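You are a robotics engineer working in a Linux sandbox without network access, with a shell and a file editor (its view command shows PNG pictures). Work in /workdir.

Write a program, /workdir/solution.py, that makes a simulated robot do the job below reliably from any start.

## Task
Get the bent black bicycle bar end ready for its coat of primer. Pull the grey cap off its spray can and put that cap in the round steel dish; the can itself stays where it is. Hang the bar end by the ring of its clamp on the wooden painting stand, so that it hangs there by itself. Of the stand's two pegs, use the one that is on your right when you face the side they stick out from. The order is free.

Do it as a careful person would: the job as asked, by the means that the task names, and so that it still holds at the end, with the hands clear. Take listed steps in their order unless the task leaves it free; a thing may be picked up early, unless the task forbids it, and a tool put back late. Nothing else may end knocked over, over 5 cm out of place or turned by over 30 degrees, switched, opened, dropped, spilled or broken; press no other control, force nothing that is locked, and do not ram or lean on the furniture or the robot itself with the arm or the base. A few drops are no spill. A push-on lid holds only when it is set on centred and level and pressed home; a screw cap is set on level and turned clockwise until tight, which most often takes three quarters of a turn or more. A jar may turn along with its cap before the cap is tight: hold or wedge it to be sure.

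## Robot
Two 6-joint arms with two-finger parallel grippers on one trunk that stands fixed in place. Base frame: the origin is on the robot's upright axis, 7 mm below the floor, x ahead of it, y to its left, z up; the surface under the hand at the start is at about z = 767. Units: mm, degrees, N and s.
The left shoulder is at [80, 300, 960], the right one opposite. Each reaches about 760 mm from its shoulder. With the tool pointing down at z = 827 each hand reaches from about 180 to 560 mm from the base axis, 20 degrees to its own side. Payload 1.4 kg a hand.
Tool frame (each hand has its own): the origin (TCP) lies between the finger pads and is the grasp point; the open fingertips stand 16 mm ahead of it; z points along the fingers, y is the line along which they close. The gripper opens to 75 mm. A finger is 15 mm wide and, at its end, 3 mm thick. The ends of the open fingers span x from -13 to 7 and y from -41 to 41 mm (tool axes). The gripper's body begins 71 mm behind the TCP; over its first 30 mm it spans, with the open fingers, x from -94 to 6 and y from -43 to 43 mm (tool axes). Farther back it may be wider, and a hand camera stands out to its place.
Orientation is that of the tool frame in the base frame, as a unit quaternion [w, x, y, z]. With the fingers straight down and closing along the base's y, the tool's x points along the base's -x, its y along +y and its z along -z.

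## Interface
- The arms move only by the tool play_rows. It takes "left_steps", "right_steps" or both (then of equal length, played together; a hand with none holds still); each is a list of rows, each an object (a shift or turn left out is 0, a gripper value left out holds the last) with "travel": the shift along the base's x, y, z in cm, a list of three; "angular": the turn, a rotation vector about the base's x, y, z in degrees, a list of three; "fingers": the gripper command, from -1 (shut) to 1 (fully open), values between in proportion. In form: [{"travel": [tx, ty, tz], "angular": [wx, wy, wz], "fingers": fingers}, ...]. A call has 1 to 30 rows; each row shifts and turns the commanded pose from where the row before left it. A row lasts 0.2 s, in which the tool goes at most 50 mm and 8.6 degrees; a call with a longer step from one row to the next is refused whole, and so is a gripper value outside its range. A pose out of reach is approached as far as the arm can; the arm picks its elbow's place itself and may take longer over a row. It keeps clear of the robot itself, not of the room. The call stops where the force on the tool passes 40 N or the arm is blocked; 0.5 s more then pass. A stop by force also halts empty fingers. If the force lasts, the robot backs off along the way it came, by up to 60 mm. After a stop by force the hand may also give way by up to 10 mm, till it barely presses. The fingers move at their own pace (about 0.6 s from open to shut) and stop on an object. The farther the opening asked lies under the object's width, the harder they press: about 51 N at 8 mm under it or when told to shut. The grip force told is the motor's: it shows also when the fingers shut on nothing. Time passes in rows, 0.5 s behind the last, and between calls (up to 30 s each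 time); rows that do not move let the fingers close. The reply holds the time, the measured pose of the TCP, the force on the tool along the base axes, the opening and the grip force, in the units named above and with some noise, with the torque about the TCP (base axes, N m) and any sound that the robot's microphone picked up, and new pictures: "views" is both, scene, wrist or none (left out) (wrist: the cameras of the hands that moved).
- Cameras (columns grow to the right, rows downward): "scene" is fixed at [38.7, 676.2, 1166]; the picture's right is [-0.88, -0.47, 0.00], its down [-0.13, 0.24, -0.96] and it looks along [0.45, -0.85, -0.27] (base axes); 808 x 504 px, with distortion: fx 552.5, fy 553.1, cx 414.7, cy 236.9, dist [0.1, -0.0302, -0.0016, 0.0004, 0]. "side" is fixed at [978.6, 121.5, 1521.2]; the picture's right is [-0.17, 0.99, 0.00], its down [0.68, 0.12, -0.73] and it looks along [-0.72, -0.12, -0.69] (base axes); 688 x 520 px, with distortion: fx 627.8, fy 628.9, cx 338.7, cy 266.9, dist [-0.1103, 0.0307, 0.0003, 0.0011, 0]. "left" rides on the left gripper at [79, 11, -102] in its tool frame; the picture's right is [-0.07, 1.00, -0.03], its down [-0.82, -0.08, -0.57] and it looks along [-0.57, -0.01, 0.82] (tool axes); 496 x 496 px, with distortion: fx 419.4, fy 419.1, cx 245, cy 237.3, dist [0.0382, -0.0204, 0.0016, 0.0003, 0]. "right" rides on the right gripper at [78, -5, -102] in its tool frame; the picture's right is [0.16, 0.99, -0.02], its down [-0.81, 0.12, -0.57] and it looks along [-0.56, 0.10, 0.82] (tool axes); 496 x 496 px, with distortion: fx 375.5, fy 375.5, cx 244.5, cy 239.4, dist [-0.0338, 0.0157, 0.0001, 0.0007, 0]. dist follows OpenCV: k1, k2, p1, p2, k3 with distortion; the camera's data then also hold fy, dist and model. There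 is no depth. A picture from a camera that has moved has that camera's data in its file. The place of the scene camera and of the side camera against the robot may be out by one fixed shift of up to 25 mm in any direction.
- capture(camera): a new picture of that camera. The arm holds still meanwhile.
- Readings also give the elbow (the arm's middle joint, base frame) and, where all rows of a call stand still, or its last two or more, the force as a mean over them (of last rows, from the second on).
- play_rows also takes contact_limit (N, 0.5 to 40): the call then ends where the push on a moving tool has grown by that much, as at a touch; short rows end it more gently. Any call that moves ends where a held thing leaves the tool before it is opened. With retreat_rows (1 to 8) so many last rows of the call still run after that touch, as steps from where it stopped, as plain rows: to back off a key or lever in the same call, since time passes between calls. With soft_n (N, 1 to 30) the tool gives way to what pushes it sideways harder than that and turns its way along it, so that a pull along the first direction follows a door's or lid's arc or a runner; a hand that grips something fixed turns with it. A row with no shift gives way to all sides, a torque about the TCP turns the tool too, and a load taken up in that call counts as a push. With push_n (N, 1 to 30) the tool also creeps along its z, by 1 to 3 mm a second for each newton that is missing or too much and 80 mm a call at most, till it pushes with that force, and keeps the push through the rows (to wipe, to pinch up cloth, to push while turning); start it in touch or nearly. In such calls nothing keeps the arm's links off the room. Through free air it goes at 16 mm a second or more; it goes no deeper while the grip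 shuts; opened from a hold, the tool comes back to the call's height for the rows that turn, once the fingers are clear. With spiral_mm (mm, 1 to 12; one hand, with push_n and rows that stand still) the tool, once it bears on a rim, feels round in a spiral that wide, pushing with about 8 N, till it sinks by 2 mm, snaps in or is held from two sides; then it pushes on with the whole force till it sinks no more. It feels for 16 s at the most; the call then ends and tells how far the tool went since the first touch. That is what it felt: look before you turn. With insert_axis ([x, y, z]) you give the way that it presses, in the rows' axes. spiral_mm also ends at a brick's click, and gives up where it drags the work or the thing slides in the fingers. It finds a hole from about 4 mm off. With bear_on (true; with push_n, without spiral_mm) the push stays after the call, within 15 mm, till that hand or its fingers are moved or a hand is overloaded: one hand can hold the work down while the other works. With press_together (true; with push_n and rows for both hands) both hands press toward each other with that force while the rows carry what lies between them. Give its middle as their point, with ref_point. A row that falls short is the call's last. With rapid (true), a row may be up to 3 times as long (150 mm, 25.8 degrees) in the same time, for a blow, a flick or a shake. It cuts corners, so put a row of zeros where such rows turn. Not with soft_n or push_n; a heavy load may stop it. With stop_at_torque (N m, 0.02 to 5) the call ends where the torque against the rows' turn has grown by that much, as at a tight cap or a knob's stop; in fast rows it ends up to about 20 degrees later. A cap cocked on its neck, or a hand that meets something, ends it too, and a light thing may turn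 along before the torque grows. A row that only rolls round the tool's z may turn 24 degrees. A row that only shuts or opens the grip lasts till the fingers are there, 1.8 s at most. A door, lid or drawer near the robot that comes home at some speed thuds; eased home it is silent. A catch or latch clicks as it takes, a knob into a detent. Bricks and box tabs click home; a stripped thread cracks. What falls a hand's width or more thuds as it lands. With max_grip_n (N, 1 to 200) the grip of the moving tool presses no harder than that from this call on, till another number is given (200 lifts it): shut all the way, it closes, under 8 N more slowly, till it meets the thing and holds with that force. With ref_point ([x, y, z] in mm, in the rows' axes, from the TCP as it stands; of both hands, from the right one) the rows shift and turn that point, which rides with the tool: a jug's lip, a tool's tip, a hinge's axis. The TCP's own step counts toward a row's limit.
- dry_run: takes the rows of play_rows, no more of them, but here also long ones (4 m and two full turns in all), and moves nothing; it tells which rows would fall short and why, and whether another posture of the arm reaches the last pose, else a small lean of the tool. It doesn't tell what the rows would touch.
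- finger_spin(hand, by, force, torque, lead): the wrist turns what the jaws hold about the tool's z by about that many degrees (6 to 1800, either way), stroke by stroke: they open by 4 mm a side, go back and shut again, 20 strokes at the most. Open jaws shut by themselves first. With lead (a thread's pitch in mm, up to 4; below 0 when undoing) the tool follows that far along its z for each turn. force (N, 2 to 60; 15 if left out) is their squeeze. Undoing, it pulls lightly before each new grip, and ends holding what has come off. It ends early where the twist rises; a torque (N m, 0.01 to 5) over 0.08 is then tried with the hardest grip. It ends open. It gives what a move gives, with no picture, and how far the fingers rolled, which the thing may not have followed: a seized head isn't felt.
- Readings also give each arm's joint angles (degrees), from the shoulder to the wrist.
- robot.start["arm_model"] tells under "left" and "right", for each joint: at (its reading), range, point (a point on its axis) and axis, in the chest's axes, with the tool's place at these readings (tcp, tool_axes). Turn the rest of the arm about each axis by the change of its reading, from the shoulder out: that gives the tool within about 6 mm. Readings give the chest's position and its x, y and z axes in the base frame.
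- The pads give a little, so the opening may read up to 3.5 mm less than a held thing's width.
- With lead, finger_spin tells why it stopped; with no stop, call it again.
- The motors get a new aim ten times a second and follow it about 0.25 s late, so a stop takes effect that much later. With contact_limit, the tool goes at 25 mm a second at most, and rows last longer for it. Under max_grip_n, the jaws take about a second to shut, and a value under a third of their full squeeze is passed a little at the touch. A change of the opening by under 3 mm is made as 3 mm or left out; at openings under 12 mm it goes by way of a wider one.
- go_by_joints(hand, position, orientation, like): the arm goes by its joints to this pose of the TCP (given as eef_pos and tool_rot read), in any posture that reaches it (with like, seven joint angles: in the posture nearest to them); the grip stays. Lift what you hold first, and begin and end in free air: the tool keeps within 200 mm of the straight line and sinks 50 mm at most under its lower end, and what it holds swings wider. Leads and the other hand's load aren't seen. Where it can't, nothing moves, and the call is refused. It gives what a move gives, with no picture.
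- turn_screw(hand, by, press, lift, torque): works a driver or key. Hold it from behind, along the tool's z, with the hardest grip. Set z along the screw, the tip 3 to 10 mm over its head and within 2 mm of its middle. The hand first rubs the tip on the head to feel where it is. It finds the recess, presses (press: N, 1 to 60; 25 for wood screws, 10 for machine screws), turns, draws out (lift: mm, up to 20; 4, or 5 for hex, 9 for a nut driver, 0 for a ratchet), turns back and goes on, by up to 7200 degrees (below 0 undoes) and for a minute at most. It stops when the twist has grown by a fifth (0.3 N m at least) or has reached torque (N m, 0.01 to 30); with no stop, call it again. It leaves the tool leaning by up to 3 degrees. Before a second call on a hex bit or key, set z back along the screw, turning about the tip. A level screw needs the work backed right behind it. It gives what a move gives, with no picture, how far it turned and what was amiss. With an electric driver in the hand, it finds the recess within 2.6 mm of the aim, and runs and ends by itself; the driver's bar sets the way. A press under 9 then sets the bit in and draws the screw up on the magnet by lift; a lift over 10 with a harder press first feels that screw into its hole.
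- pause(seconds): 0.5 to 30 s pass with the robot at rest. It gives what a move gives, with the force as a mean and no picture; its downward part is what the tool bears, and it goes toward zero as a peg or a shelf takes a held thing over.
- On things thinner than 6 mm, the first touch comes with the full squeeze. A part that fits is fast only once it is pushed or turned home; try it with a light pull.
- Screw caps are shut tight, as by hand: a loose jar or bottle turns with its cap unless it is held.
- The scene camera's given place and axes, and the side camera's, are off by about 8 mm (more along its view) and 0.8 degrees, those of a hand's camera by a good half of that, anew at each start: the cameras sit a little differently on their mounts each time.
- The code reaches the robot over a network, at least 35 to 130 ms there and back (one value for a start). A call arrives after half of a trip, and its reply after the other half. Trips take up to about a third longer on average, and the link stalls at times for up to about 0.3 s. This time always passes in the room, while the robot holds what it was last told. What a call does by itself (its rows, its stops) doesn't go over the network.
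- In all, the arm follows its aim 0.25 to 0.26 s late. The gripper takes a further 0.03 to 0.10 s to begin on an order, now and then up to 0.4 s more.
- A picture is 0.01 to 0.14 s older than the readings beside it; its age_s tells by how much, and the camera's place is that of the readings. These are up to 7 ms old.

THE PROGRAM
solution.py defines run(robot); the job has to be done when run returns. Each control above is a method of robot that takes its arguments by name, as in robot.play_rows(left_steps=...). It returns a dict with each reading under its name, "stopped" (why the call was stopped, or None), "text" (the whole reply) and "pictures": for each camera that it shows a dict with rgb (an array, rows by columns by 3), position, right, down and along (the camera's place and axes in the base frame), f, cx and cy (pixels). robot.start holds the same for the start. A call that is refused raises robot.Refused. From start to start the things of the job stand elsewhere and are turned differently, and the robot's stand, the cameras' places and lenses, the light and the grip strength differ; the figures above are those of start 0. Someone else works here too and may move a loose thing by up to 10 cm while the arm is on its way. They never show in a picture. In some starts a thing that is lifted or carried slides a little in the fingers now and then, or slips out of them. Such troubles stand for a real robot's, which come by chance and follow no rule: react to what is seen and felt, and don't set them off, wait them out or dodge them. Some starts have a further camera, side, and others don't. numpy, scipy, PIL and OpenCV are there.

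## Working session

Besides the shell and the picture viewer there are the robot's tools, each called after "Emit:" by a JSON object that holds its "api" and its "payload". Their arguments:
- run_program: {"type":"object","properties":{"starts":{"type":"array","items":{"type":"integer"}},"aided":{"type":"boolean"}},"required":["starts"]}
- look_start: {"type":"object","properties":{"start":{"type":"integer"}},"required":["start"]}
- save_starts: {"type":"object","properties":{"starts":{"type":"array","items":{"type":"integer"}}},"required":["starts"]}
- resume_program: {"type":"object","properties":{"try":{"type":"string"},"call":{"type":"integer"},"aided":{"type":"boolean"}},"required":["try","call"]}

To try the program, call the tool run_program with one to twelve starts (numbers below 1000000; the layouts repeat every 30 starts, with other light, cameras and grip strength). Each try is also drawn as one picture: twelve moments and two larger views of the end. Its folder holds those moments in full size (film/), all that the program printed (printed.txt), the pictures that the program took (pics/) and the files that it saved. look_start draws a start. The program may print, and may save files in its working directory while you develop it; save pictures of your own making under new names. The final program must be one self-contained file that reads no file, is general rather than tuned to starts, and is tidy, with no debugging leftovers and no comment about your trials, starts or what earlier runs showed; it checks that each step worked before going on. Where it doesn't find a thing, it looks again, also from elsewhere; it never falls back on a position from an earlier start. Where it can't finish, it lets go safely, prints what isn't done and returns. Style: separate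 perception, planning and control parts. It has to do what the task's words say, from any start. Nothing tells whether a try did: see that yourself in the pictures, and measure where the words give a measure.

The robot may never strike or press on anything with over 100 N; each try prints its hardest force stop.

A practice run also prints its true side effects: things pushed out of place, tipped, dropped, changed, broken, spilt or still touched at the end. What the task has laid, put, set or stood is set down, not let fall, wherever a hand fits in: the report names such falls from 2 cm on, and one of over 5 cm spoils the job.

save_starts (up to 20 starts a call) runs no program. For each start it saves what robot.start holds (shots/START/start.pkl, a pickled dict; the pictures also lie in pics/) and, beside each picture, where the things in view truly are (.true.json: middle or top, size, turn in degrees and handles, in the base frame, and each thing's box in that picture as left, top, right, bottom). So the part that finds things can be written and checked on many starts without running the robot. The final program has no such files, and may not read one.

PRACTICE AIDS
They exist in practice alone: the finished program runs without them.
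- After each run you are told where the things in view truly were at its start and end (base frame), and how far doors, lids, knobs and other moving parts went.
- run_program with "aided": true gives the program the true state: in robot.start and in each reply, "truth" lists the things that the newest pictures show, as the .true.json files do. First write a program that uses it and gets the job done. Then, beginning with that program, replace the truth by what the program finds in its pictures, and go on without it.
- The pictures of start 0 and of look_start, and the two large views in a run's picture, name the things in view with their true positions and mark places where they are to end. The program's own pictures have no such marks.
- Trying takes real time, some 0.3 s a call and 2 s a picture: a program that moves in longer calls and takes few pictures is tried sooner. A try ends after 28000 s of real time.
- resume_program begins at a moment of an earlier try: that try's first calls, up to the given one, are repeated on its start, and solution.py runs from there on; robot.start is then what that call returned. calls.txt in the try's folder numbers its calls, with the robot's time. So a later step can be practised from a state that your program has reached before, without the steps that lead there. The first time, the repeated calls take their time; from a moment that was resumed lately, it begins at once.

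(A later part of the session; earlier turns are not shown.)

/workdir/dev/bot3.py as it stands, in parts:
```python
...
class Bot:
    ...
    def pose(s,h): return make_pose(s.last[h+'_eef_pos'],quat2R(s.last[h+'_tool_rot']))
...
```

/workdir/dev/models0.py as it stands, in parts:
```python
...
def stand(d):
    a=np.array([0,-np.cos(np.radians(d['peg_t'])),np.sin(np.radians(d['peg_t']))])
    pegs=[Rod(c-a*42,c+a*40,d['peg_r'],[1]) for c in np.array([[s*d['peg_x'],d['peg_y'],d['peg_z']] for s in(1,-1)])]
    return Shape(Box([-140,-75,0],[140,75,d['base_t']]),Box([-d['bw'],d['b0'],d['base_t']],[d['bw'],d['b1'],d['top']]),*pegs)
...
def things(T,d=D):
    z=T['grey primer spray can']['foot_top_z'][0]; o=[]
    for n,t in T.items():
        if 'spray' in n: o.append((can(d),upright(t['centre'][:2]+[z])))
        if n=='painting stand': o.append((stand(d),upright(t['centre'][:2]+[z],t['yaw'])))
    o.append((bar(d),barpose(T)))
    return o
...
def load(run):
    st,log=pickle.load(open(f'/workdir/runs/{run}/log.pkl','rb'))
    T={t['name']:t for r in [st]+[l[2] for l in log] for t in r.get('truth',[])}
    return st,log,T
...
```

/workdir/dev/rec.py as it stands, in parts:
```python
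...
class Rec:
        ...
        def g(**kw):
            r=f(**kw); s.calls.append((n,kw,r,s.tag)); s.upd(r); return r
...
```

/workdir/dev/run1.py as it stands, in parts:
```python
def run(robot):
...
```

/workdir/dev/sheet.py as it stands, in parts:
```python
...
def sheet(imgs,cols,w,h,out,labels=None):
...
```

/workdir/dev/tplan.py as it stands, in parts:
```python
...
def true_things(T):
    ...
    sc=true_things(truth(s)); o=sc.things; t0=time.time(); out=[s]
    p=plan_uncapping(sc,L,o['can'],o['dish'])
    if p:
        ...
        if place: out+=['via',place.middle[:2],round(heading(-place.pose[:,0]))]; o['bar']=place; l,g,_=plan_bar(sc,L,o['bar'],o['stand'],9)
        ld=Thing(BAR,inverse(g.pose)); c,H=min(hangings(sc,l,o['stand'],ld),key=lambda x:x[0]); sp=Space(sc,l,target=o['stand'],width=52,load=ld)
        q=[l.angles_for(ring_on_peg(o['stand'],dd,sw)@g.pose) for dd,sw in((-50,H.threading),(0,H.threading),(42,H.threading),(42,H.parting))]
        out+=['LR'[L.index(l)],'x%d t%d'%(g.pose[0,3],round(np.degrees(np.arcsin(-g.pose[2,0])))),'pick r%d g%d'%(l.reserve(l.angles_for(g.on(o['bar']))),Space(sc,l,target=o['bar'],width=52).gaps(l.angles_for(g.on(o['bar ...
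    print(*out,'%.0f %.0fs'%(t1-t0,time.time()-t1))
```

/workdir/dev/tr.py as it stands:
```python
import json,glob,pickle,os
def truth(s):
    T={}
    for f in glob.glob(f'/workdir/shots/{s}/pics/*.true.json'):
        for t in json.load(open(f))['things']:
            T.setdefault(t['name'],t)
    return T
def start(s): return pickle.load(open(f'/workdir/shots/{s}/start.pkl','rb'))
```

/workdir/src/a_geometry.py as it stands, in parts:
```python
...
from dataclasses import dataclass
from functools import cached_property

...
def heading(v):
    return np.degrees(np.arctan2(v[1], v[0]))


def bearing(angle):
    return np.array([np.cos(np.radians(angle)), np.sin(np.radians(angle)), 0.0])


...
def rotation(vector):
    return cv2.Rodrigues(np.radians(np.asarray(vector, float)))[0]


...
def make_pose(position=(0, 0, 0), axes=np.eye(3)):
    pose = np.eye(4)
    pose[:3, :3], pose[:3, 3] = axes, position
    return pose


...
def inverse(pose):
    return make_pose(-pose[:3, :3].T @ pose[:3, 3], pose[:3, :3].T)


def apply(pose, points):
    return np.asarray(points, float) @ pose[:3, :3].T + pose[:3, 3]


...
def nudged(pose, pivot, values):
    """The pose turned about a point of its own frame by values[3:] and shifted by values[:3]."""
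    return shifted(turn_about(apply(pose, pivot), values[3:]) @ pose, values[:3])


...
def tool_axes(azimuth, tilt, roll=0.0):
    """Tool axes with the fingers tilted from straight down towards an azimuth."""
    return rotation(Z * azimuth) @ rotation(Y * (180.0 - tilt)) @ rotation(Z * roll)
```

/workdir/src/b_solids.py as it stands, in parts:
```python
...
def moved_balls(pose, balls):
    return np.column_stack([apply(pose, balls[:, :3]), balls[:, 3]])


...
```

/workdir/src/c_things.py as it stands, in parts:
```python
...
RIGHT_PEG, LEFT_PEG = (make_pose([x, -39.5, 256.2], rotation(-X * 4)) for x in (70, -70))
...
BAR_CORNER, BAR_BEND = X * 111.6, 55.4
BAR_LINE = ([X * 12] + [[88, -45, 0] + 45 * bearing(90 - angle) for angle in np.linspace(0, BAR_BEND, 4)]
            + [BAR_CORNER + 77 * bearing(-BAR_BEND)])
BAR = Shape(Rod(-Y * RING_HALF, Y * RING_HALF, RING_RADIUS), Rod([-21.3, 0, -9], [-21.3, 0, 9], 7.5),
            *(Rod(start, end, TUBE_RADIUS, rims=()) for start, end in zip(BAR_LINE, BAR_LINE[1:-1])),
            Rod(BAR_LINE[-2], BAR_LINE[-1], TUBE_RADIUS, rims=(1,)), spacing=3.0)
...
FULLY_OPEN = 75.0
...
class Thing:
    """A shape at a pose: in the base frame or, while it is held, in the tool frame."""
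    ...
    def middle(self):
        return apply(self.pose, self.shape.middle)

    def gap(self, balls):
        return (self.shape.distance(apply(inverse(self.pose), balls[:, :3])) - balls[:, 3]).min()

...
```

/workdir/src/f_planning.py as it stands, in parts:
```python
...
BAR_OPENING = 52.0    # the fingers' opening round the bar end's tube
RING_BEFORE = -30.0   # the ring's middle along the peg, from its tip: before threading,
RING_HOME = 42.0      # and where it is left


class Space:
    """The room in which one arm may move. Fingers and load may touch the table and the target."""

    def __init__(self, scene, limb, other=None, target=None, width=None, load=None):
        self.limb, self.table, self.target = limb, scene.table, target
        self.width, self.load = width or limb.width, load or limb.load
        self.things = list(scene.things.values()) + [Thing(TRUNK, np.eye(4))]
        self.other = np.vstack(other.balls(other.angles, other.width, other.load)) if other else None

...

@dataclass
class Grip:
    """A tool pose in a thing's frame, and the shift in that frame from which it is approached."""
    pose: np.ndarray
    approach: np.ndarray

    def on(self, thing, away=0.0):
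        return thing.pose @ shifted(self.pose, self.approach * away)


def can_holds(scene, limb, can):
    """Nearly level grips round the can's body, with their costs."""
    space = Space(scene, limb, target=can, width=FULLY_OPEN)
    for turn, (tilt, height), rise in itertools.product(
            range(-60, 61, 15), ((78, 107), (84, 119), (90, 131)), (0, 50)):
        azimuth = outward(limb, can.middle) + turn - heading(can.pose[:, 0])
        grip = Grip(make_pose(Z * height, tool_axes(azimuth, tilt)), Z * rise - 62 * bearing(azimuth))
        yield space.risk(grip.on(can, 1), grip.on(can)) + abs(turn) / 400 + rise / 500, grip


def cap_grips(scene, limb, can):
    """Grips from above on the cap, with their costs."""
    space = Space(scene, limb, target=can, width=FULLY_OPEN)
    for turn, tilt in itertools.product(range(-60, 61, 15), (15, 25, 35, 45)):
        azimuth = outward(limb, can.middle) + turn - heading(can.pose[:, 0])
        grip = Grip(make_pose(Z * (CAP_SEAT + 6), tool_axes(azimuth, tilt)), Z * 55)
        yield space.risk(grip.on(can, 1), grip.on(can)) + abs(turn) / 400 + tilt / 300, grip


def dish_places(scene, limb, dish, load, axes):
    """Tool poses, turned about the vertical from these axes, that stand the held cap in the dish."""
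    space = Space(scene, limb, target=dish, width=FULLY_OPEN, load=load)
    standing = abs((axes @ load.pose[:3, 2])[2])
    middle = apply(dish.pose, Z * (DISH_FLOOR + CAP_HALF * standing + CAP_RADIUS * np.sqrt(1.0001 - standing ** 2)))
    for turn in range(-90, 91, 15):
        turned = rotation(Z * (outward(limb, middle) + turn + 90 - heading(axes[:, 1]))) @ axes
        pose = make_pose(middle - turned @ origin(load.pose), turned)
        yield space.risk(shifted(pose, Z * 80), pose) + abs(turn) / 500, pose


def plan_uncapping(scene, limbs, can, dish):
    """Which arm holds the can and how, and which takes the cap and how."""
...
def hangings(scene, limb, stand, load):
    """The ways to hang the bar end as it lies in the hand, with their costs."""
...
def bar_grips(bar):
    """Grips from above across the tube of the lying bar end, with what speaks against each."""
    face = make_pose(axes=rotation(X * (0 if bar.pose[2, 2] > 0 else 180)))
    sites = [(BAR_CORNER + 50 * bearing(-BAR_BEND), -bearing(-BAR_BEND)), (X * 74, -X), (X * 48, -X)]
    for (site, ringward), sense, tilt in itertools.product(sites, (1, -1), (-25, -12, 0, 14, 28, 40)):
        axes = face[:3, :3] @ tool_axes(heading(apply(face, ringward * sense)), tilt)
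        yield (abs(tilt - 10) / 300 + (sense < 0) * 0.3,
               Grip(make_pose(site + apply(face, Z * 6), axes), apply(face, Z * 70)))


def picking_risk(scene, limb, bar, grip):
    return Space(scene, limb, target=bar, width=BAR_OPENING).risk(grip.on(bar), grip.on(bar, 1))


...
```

```bash
cd /workdir/src && python3 - <<'EOF'
s=open('f_planning.py').read()
old=s[s.index("    for (site, ringward), sense, tilt in"):s.index("def picking_risk")]
s=s.replace(old,'''    for (site, ringward), sense, tilt, lean in itertools.product(
            sites, (1, -1), (-25, -12, 0, 14, 28, 40), (-18, 0, 18)):
        axes = face[:3, :3] @ tool_axes(heading(apply(face, ringward * sense)), tilt)
        yield (abs(tilt - 10) / 300 + abs(lean) / 120 + (sense < 0) * 0.3,
               Grip(make_pose(site + apply(face, Z * 6), rotation(ringward * lean) @ axes), apply(face, Z * 70)))


''')
open('f_planning.py','w').write(s)
s=open('../dev/tplan.py').read()
s=s.replace("'x%d t%d'%(g.pose[0,3],","'x%d l%d t%d'%(g.pose[0,3],round(np.degrees(np.arcsin(g.pose[2,1]))),").replace("p=plan_uncapping(sc,L,o['can'],o['dish'])","p=None and plan_uncapping(sc,L,o['can'],o['dish'])")
open('../dev/tplan.py','w').write(s)
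EOF
cd ../dev; python3 tplan.py
```

```text
0 L x48 l0 t14 pick r32 g49 c0.29 10 10 [-25   0 -45] r13 g25 0 3s
1 R x48 l0 t40 pick r19 g25 c0.47 30 30 [-25   0 -45] r10 g27 0 1s
2 via [449. 108.] 26 R x139 l18 t13 pick r28 g57 c0.46 80 30 [-25   0 -45] r20 g28 0 5s
3 L x139 l-18 t13 pick r23 g24 c0.20 20 10 [-25   0 -45] r14 g30 0 3s
4 via [429.  81.] 23 R x74 l0 t14 pick r11 g29 c1.43 40 40 [-25   0 -45] r26 g4 0 3s
5 L x48 l-18 t0 pick r25 g45 c0.18 10 10 [  0   0 -45] r25 g27 0 3s
6 via [444.  77.] 32 R x74 l0 t28 pick r23 g51 c0.73 80 30 [-25   0 -45] r10 g17 0 4s
7 via [454.  80.] 27 R x139 l18 t13 pick r31 g54 c1.01 80 30 [-25   0 -45] r16 g5 0 5s
8 L x48 l0 t14 pick r28 g43 c0.23 10 10 [-25   0 -45] r18 g25 0 3s
9 L x48 l-18 t13 pick r21 g35 c0.22 10 10 [  0   0 -45] r11 g43 0 3s
10 via [443.  94.] 20 R x74 l0 t28 pick r20 g46 c0.43 80 30 [-25   0 -45] r18 g42 0 5s
11 L x48 l-18 t0 pick r23 g49 c0.18 0 0 [  0   0 -45] r28 g33 0 3s
12 L x139 l-18 t27 pick r32 g53 c0.40 30 30 [55  0  0] r12 g37 0 2s
13 via [476. 127.] 29 R x48 l0 t40 pick r14 g21 c0.28 30 30 [-25   0 -45] r21 g40 0 5s
14 L x139 l-18 t27 pick r30 g45 c0.42 20 20 [-25   0 -45] r9 g28 0 3s
15 via [454. -96.] 1 R x139 l18 t13 pick r27 g57 c0.49 80 30 [-25   0 -45] r14 g27 0 5s
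16 L x74 l-18 t27 pick r44 g51 c0.83 50 30 [-25   0 -45] r6 g11 0 3s
17 via [449. 110.] 24 R x74 l0 t28 pick r16 g33 c0.52 70 20 [-25   0 -45] r12 g26 0 5s
18 L x74 l-18 t13 pick r25 g55 c0.22 20 10 [-25   0 -45] r16 g26 0 3s
19 L x48 l-18 t-11 pick r38 g42 c0.59 40 40 [  0   0 -45] r27 g19 0 2s
20 L x139 l-18 t27 pick r29 g20 c0.17 10 10 [ 30   0 -35] r14 g43 0 1s
21 via [439.  81.] -2 R x74 l0 t28 pick r18 g52 c0.70 80 30 [-25   0 -45] r14 g29 0 5s
22 via [416. -49.] -1 R x74 l0 t14 pick r31 g32 c0.16 10 10 [-25   0 -45] r25 g30 0 6s
23 L x48 l-18 t13 pick r27 g44 c0.34 10 10 [-25   0 -45] r9 g20 0 3s
24 via [443.  16.] -15 L x139 l-18 t27 pick r36 g53 c0.66 0 0 [ 30   0 -35] r14 g12 0 2s
25 L x48 l-18 t13 pick r25 g44 c0.09 10 10 [-25   0 -45] r23 g43 0 3s
26 via [382.  93.] 105 R x139 l-18 t13 pick r29 g63 c0.40 20 20 [ 30   0 -35] r9 g38 0 2s
27 L x74 l0 t14 pick r24 g51 c0.75 10 10 [-25   0 -45] r5 g11 0 3s
28 L x74 l-18 t0 pick r30 g47 c0.77 30 20 [-25   0 -45] r14 g9 0 2s
29 L x48 l-18 t0 pick r13 g57 c0.51 0 0 [-25   0 -45] r14 g13 0 2s
```

```bash
cd /workdir/src && python3 - <<'EOF'
s=open('f_planning.py').read()
s=s.replace('''RING_BEFORE = -30.0   # the ring's middle along the peg, from its tip: before threading,
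RING_HOME = 42.0      # and where it is left
''','''RING_BEFORE = -42.0   # the ring's middle along the peg, from its tip, before it is threaded on
''')
s=s[:s.index('@dataclass\nclass Hanging')]+'''@dataclass
class Hanging:
    """How the bar end goes on the right peg, with its bend pointing away from the board."""
    threading: float     # its swing out of the plumb while the ring is threaded on
    parting: float       # its swing when it is let go
    twist: float         # its turn about the tube, within the ring's play
    depth: float         # how far from the peg's tip the ring's middle is left
    leaving: np.ndarray  # the shift in the tool frame by which the open hand leaves


def ring_on_peg(stand, depth, swing, twist=0.0):
    """The bar end's pose with its ring round the right peg's axis."""
    return stand.pose @ RIGHT_PEG @ make_pose(Y * depth, rotation(Y * (90 - swing)) @ rotation(X * twist))


def plan_hanging(scene, limb, stand, load, limit=np.inf):
    """The cost and the plan for hanging the bar end as it lies in the hand, if under the limit."""
    loaded, emptied = (Space(scene, limb, target=stand, width=BAR_OPENING, load=held) for held in (load, None))

    @cache
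    def risk(depth, swing, twist, shift=None):
        tool = ring_on_peg(stand, depth, swing, twist) @ inverse(load.pose)
        return emptied.risk(tool @ make_pose(shift)) if shift else loaded.risk(tool)

    best = np.inf, None
    for twist, depth, parting in itertools.product((0, -8, 8), (45, 60, 32), range(0, 61, 10)):
        drawback = abs(twist) / 60 + max(45 - depth, 0) / 90 + (parting / 70) ** 2
        turning = 0.0
        for swing in range(parting, 101, 10):
            allowed = min(limit, best[0]) - drawback - (swing - parting) / 400
            turning = max(turning, risk(depth, swing, twist)) if allowed > 0 else np.inf
            if turning >= allowed:
                break
            entry = max(risk(at, swing, twist) for at in (RING_BEFORE, -15, 15, depth))
            leaving, shift = min((risk(depth, parting, twist, shift), shift)
                                 for shift in ((0, 0, -45), (30, 0, -38), (-25, 0, -42)))
            total = max(entry, turning, leaving) + entry / 2
            if total < allowed:
                best = (total + drawback + (swing - parting) / 400,
                        Hanging(swing, parting, twist, depth, np.array(shift)))
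    return best


def bar_grips(bar):
    """Grips from above across the tube of the lying bar end, with what speaks against each."""
    face = rotation(X * (0 if bar.pose[2, 2] > 0 else 180))
    sites = [(BAR_CORNER + 50 * bearing(-BAR_BEND), -bearing(-BAR_BEND)), (X * 74, -X), (X * 48, -X)]
    for sense, lean, (site, ringward), tilt in itertools.product(
            (1, -1), (0, -16, 16), sites, (14, 28, 0, 40, -12, -25)):
        axes = rotation(ringward * lean) @ face @ tool_axes(heading(face @ ringward * sense), tilt)
        yield (abs(tilt - 10) / 300 + abs(lean) / 100 + (sense < 0) * 0.3,
               Grip(make_pose(site + face @ Z * 6, axes), face @ Z * 70))


def resting_places(scene, bar):
    """The bar end as it could lie on free parts of the table among the known things."""
    others = [thing for thing in scene.things.values() if thing is not bar]
    known = np.float32([thing.middle for thing in others] + list(apply(bar.pose, BAR_LINE)))[:, :2]
    hull = cv2.convexHull(known.copy())
    for x, y in itertools.product(*map(np.arange, known.min(axis=0) - 35, known.max(axis=0), (35, 35))):
        for turn in range(-120, 121, 30):
            pose = nudged(bar.pose, BAR.middle, np.r_[[x, y] - bar.middle[:2], 0, Z * turn])
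            balls = moved_balls(pose, BAR.balls)
            if (cv2.pointPolygonTest(hull, (float(x), float(y)), True) > -50
                    and all(cv2.pointPolygonTest(hull, tuple(ball[:2]), True) > -110 for ball in balls)
                    and all(thing.gap(balls) > 25 for thing in others)):
                yield Thing(BAR, pose)


def plan_bar(scene, limbs, bar, stand, detour_cost):
    """The arm and the grip for the bar end and, if it is better first laid down elsewhere
    to be taken anew, that place."""
    def picking_risk(limb, grip, place):
        space = Space(scene, limb, target=bar, width=BAR_OPENING)
        return space.risk(grip.on(place), grip.on(place, 1))

    def hanging_cost(limb, grip, limit):
        return plan_hanging(scene, limb, stand, Thing(BAR, inverse(grip.pose)), limit)[0]

    options = [(drawback, picking_risk(limb, grip, bar), limb, grip)
               for (drawback, grip), limb in itertools.product(bar_grips(bar), limbs)]
    starts = sorted((option for option in options if option[1] < np.inf), key=lambda option: sum(option[:2]))
    least, plan = 10.0, None
    for drawback, risk, limb, grip in starts:
        cost = drawback + risk + hanging_cost(limb, grip, least - drawback - risk)
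        if cost < least:
            least, plan = cost, (limb, grip, None)
    finishes = [(detour_cost + drawback + hanging_cost(limb, grip, least - detour_cost - drawback), limb, grip)
                for drawback, _, limb, grip in options]
    finishes = sorted((finish for finish in finishes if finish[0] < least), key=lambda finish: finish[0])
    for place in resting_places(scene, bar) if finishes else ():
        finish = min((cost + picking_risk(limb, grip, place) for cost, limb, grip in finishes[:30]
                      if cost < least), default=np.inf)
        for drawback, risk, limb, grip in starts[:12] if finish < least else ():
            cost = finish + (drawback + risk + picking_risk(limb, grip, place)) / 2
            if cost < least:
                least, plan = cost, (limb, grip, place)
    return plan
'''
s=s.replace("target=None, width=None, load=None):","target=None, width=FULLY_OPEN, load=None):").replace("width or limb.width, load or limb.load","width, load").replace(", width=FULLY_OPEN)",")").replace("target=dish, width=FULLY_OPEN,","target=dish,")
open('f_planning.py','w').write(s)
s=open('a_geometry.py').read(); open('a_geometry.py','w').write(s.replace("import cached_property","import cache, cached_property"))
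s=open('../dev/tplan.py').read()
s=s.replace("c,H=min(hangings(sc,l,o['stand'],ld),key=lambda x:x[0])","c,H=plan_hanging(sc,l,o['stand'],ld)").replace("dd,sw)@","dd,sw,H.twist)@").replace("(42,","(H.depth,").replace("(-50,","(-42,").replace("H.leaving,","H.twist,H.depth,")
open('../dev/tplan.py','w').write(s)
EOF
cd ../dev; python3 --version; python3 tplan.py
```

```text
Python 3.13.15
0 L x48 l0 t14 pick r32 g49 c0.33 10 10 8 45 r18 g27 0 1s
1 R x74 l0 t28 pick r13 g55 c0.51 30 30 0 45 r11 g26 0 2s
2 via [449. 108.] 26 R x139 l16 t13 pick r26 g57 c0.44 80 30 0 60 r22 g29 0 10s
3 L x139 l-16 t13 pick r25 g30 c0.23 20 10 0 45 r14 g27 0 1s
4 L x74 l-16 t0 pick r19 g37 c1.26 40 40 8 32 r10 g17 0 7s
5 L x48 l-16 t13 pick r35 g38 c0.16 10 10 0 45 r23 g31 0 1s
6 via [393.  77.] 32 R x74 l0 t28 pick r30 g55 c0.62 80 30 0 60 r10 g35 0 8s
7 via [419. 115.] 57 R x74 l0 t28 pick r20 g48 c0.73 70 20 0 60 r14 g16 0 10s
8 L x48 l-16 t13 pick r27 g47 c0.10 10 10 0 45 r26 g39 0 0s
9 L x48 l-16 t13 pick r21 g33 c0.32 10 10 8 45 r14 g46 0 3s
10 via [373. 129.] 50 R x74 l0 t28 pick r25 g55 c0.43 80 30 0 45 r18 g42 0 6s
11 L x48 l-16 t0 pick r23 g55 c0.22 0 0 8 45 r29 g38 0 1s
12 L x139 l-16 t27 pick r33 g53 c0.42 20 20 8 45 r17 g31 0 2s
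13 via [441. 162.] 29 R x48 l0 t40 pick r13 g25 c0.28 30 30 0 60 r21 g40 0 7s
14 via [429. 137.] 64 R x139 l0 t14 pick r17 g59 c0.27 30 20 0 60 r26 g32 0 3s
15 via [454.  79.] 31 R x139 l16 t13 pick r31 g62 c0.51 80 30 0 45 r13 g29 0 11s
16 via [344. 168.] 64 R x74 l0 t28 pick r21 g52 c0.45 40 20 0 45 r14 g18 0 7s
17 via [432. 110.] 24 R x74 l0 t28 pick r19 g39 c0.51 60 20 0 60 r18 g19 0 10s
18 L x74 l-16 t13 pick r25 g61 c0.23 20 10 0 45 r14 g36 0 1s
19 L x48 l-16 t-12 pick r39 g42 c0.63 30 20 8 32 r35 g26 0 2s
20 L x139 l-16 t13 pick r44 g40 c0.46 0 0 8 32 r13 g42 0 2s
21 via [404. 116.] 28 R x74 l0 t28 pick r22 g55 c0.52 80 30 0 60 r15 g41 0 8s
22 via [416. -49.] -1 R x74 l0 t14 pick r31 g32 c0.17 10 10 0 60 r26 g30 0 5s
23 via [369. -35.] -32 R x74 l0 t14 pick r34 g38 c0.21 10 10 0 45 r20 g30 0 3s
24 via [443. 156.] 15 L x74 l-16 t0 pick r32 g57 c1.10 0 0 8 32 r5 g28 0 5s
25 L x139 l0 t14 pick r40 g66 c0.30 30 30 0 45 r21 g36 0 0s
26 via [347. 128.] 105 R x139 l0 t14 pick r28 g66 c0.60 30 20 8 60 r11 g26 0 4s
27 L x48 l0 t28 pick r30 g52 c0.68 20 20 0 32 r8 g20 0 4s
28 L x139 l0 t28 pick r37 g55 c0.88 70 40 0 60 r7 g15 0 6s
29 L x48 l-16 t0 pick r13 g57 c0.47 0 0 8 45 r17 g18 0 5s
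```

```bash
cd /workdir/dev
cat run1.py; python3 - <<'EOF'
from fitdims import *
ims=[];lab=[]
for run in('004_start11','004_start17'):
    st,log,T=load(run)
    if run[-1]=='1': print([(i,l[0],l[1][0]) for i,l in enumerate(log)])
    for i in (0,1,2,3,4,5,12,13,14,15,16,17):
        ims.append(log[i][2]['pictures'][log[i][1]]['rgb'][::-1,::-1,::-1].copy()); lab.append(i)
sheet(ims,6,300,300,'s1.jpg',lab)
EOF
```

```text
def run(robot):
    b=Bot(robot); T=b.T
    for h,sg in(('left',1),('right',-1)):
        b.move(h,make_pose(origin(b.cmd[h])*[1,1,0]+[0,0,1010],tool_axes(0,15)))
        b.snap(h)
    for h,sg in(('left',1),('right',-1)):
        for (x,y,z,az,t) in [(300,330,1045,10,12),(300,200,1045,-20,12),(280,90,1045,-40,12),(420,150,1045,-20,17),(400,130,1100,0,30),(330,170,1100,-25,25),(400,200,1130,-30,45),(450,100,1100,-10,45),(380,250,1100,-50,30),(350,330,1060,0,20)]:
            if b.move(h,make_pose([x,sg*y,z],tool_axes(sg*az,t))): b.snap(h)
    b.snap('scene');b.snap('side')
    c=T['right bar end']['centre']
    for tilt,daz,dist in[(0,0,300),(-10,-20,250),(0,-40,220),(10,-40,200),(0,0,300)]:
        if b.move('left',b.lookat('left',c,dist,tilt,daz)): b.snap('left','bar')
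    b.save()
[(0, '', 'l'), (1, '', 'r'), (2, '', 'l'), (3, '', 'l'), (4, '', 'l'), (5, '', 'l'), (6, '', 'l'), (7, '', 'l'), (8, '', 'l'), (9, '', 'l'), (10, '', 'l'), (11, '', 'l'), (12, '', 'r'), (13, '', 'r'), (14, '', 'r'), (15, '', 'r'), (16, '', 'r'), (17, '', 'r'), (18, '', 'r'), (19, '', 'r'), (20, '', 'r'), (21, '', 'r'), (22, '', 's'), (23, '', 's'), (24, 'bar', 'l'), (25, 'bar', 'l'), (26, 'bar', 'l'), (27, 'bar', 'l'), (28, 'bar', 'l')]
```

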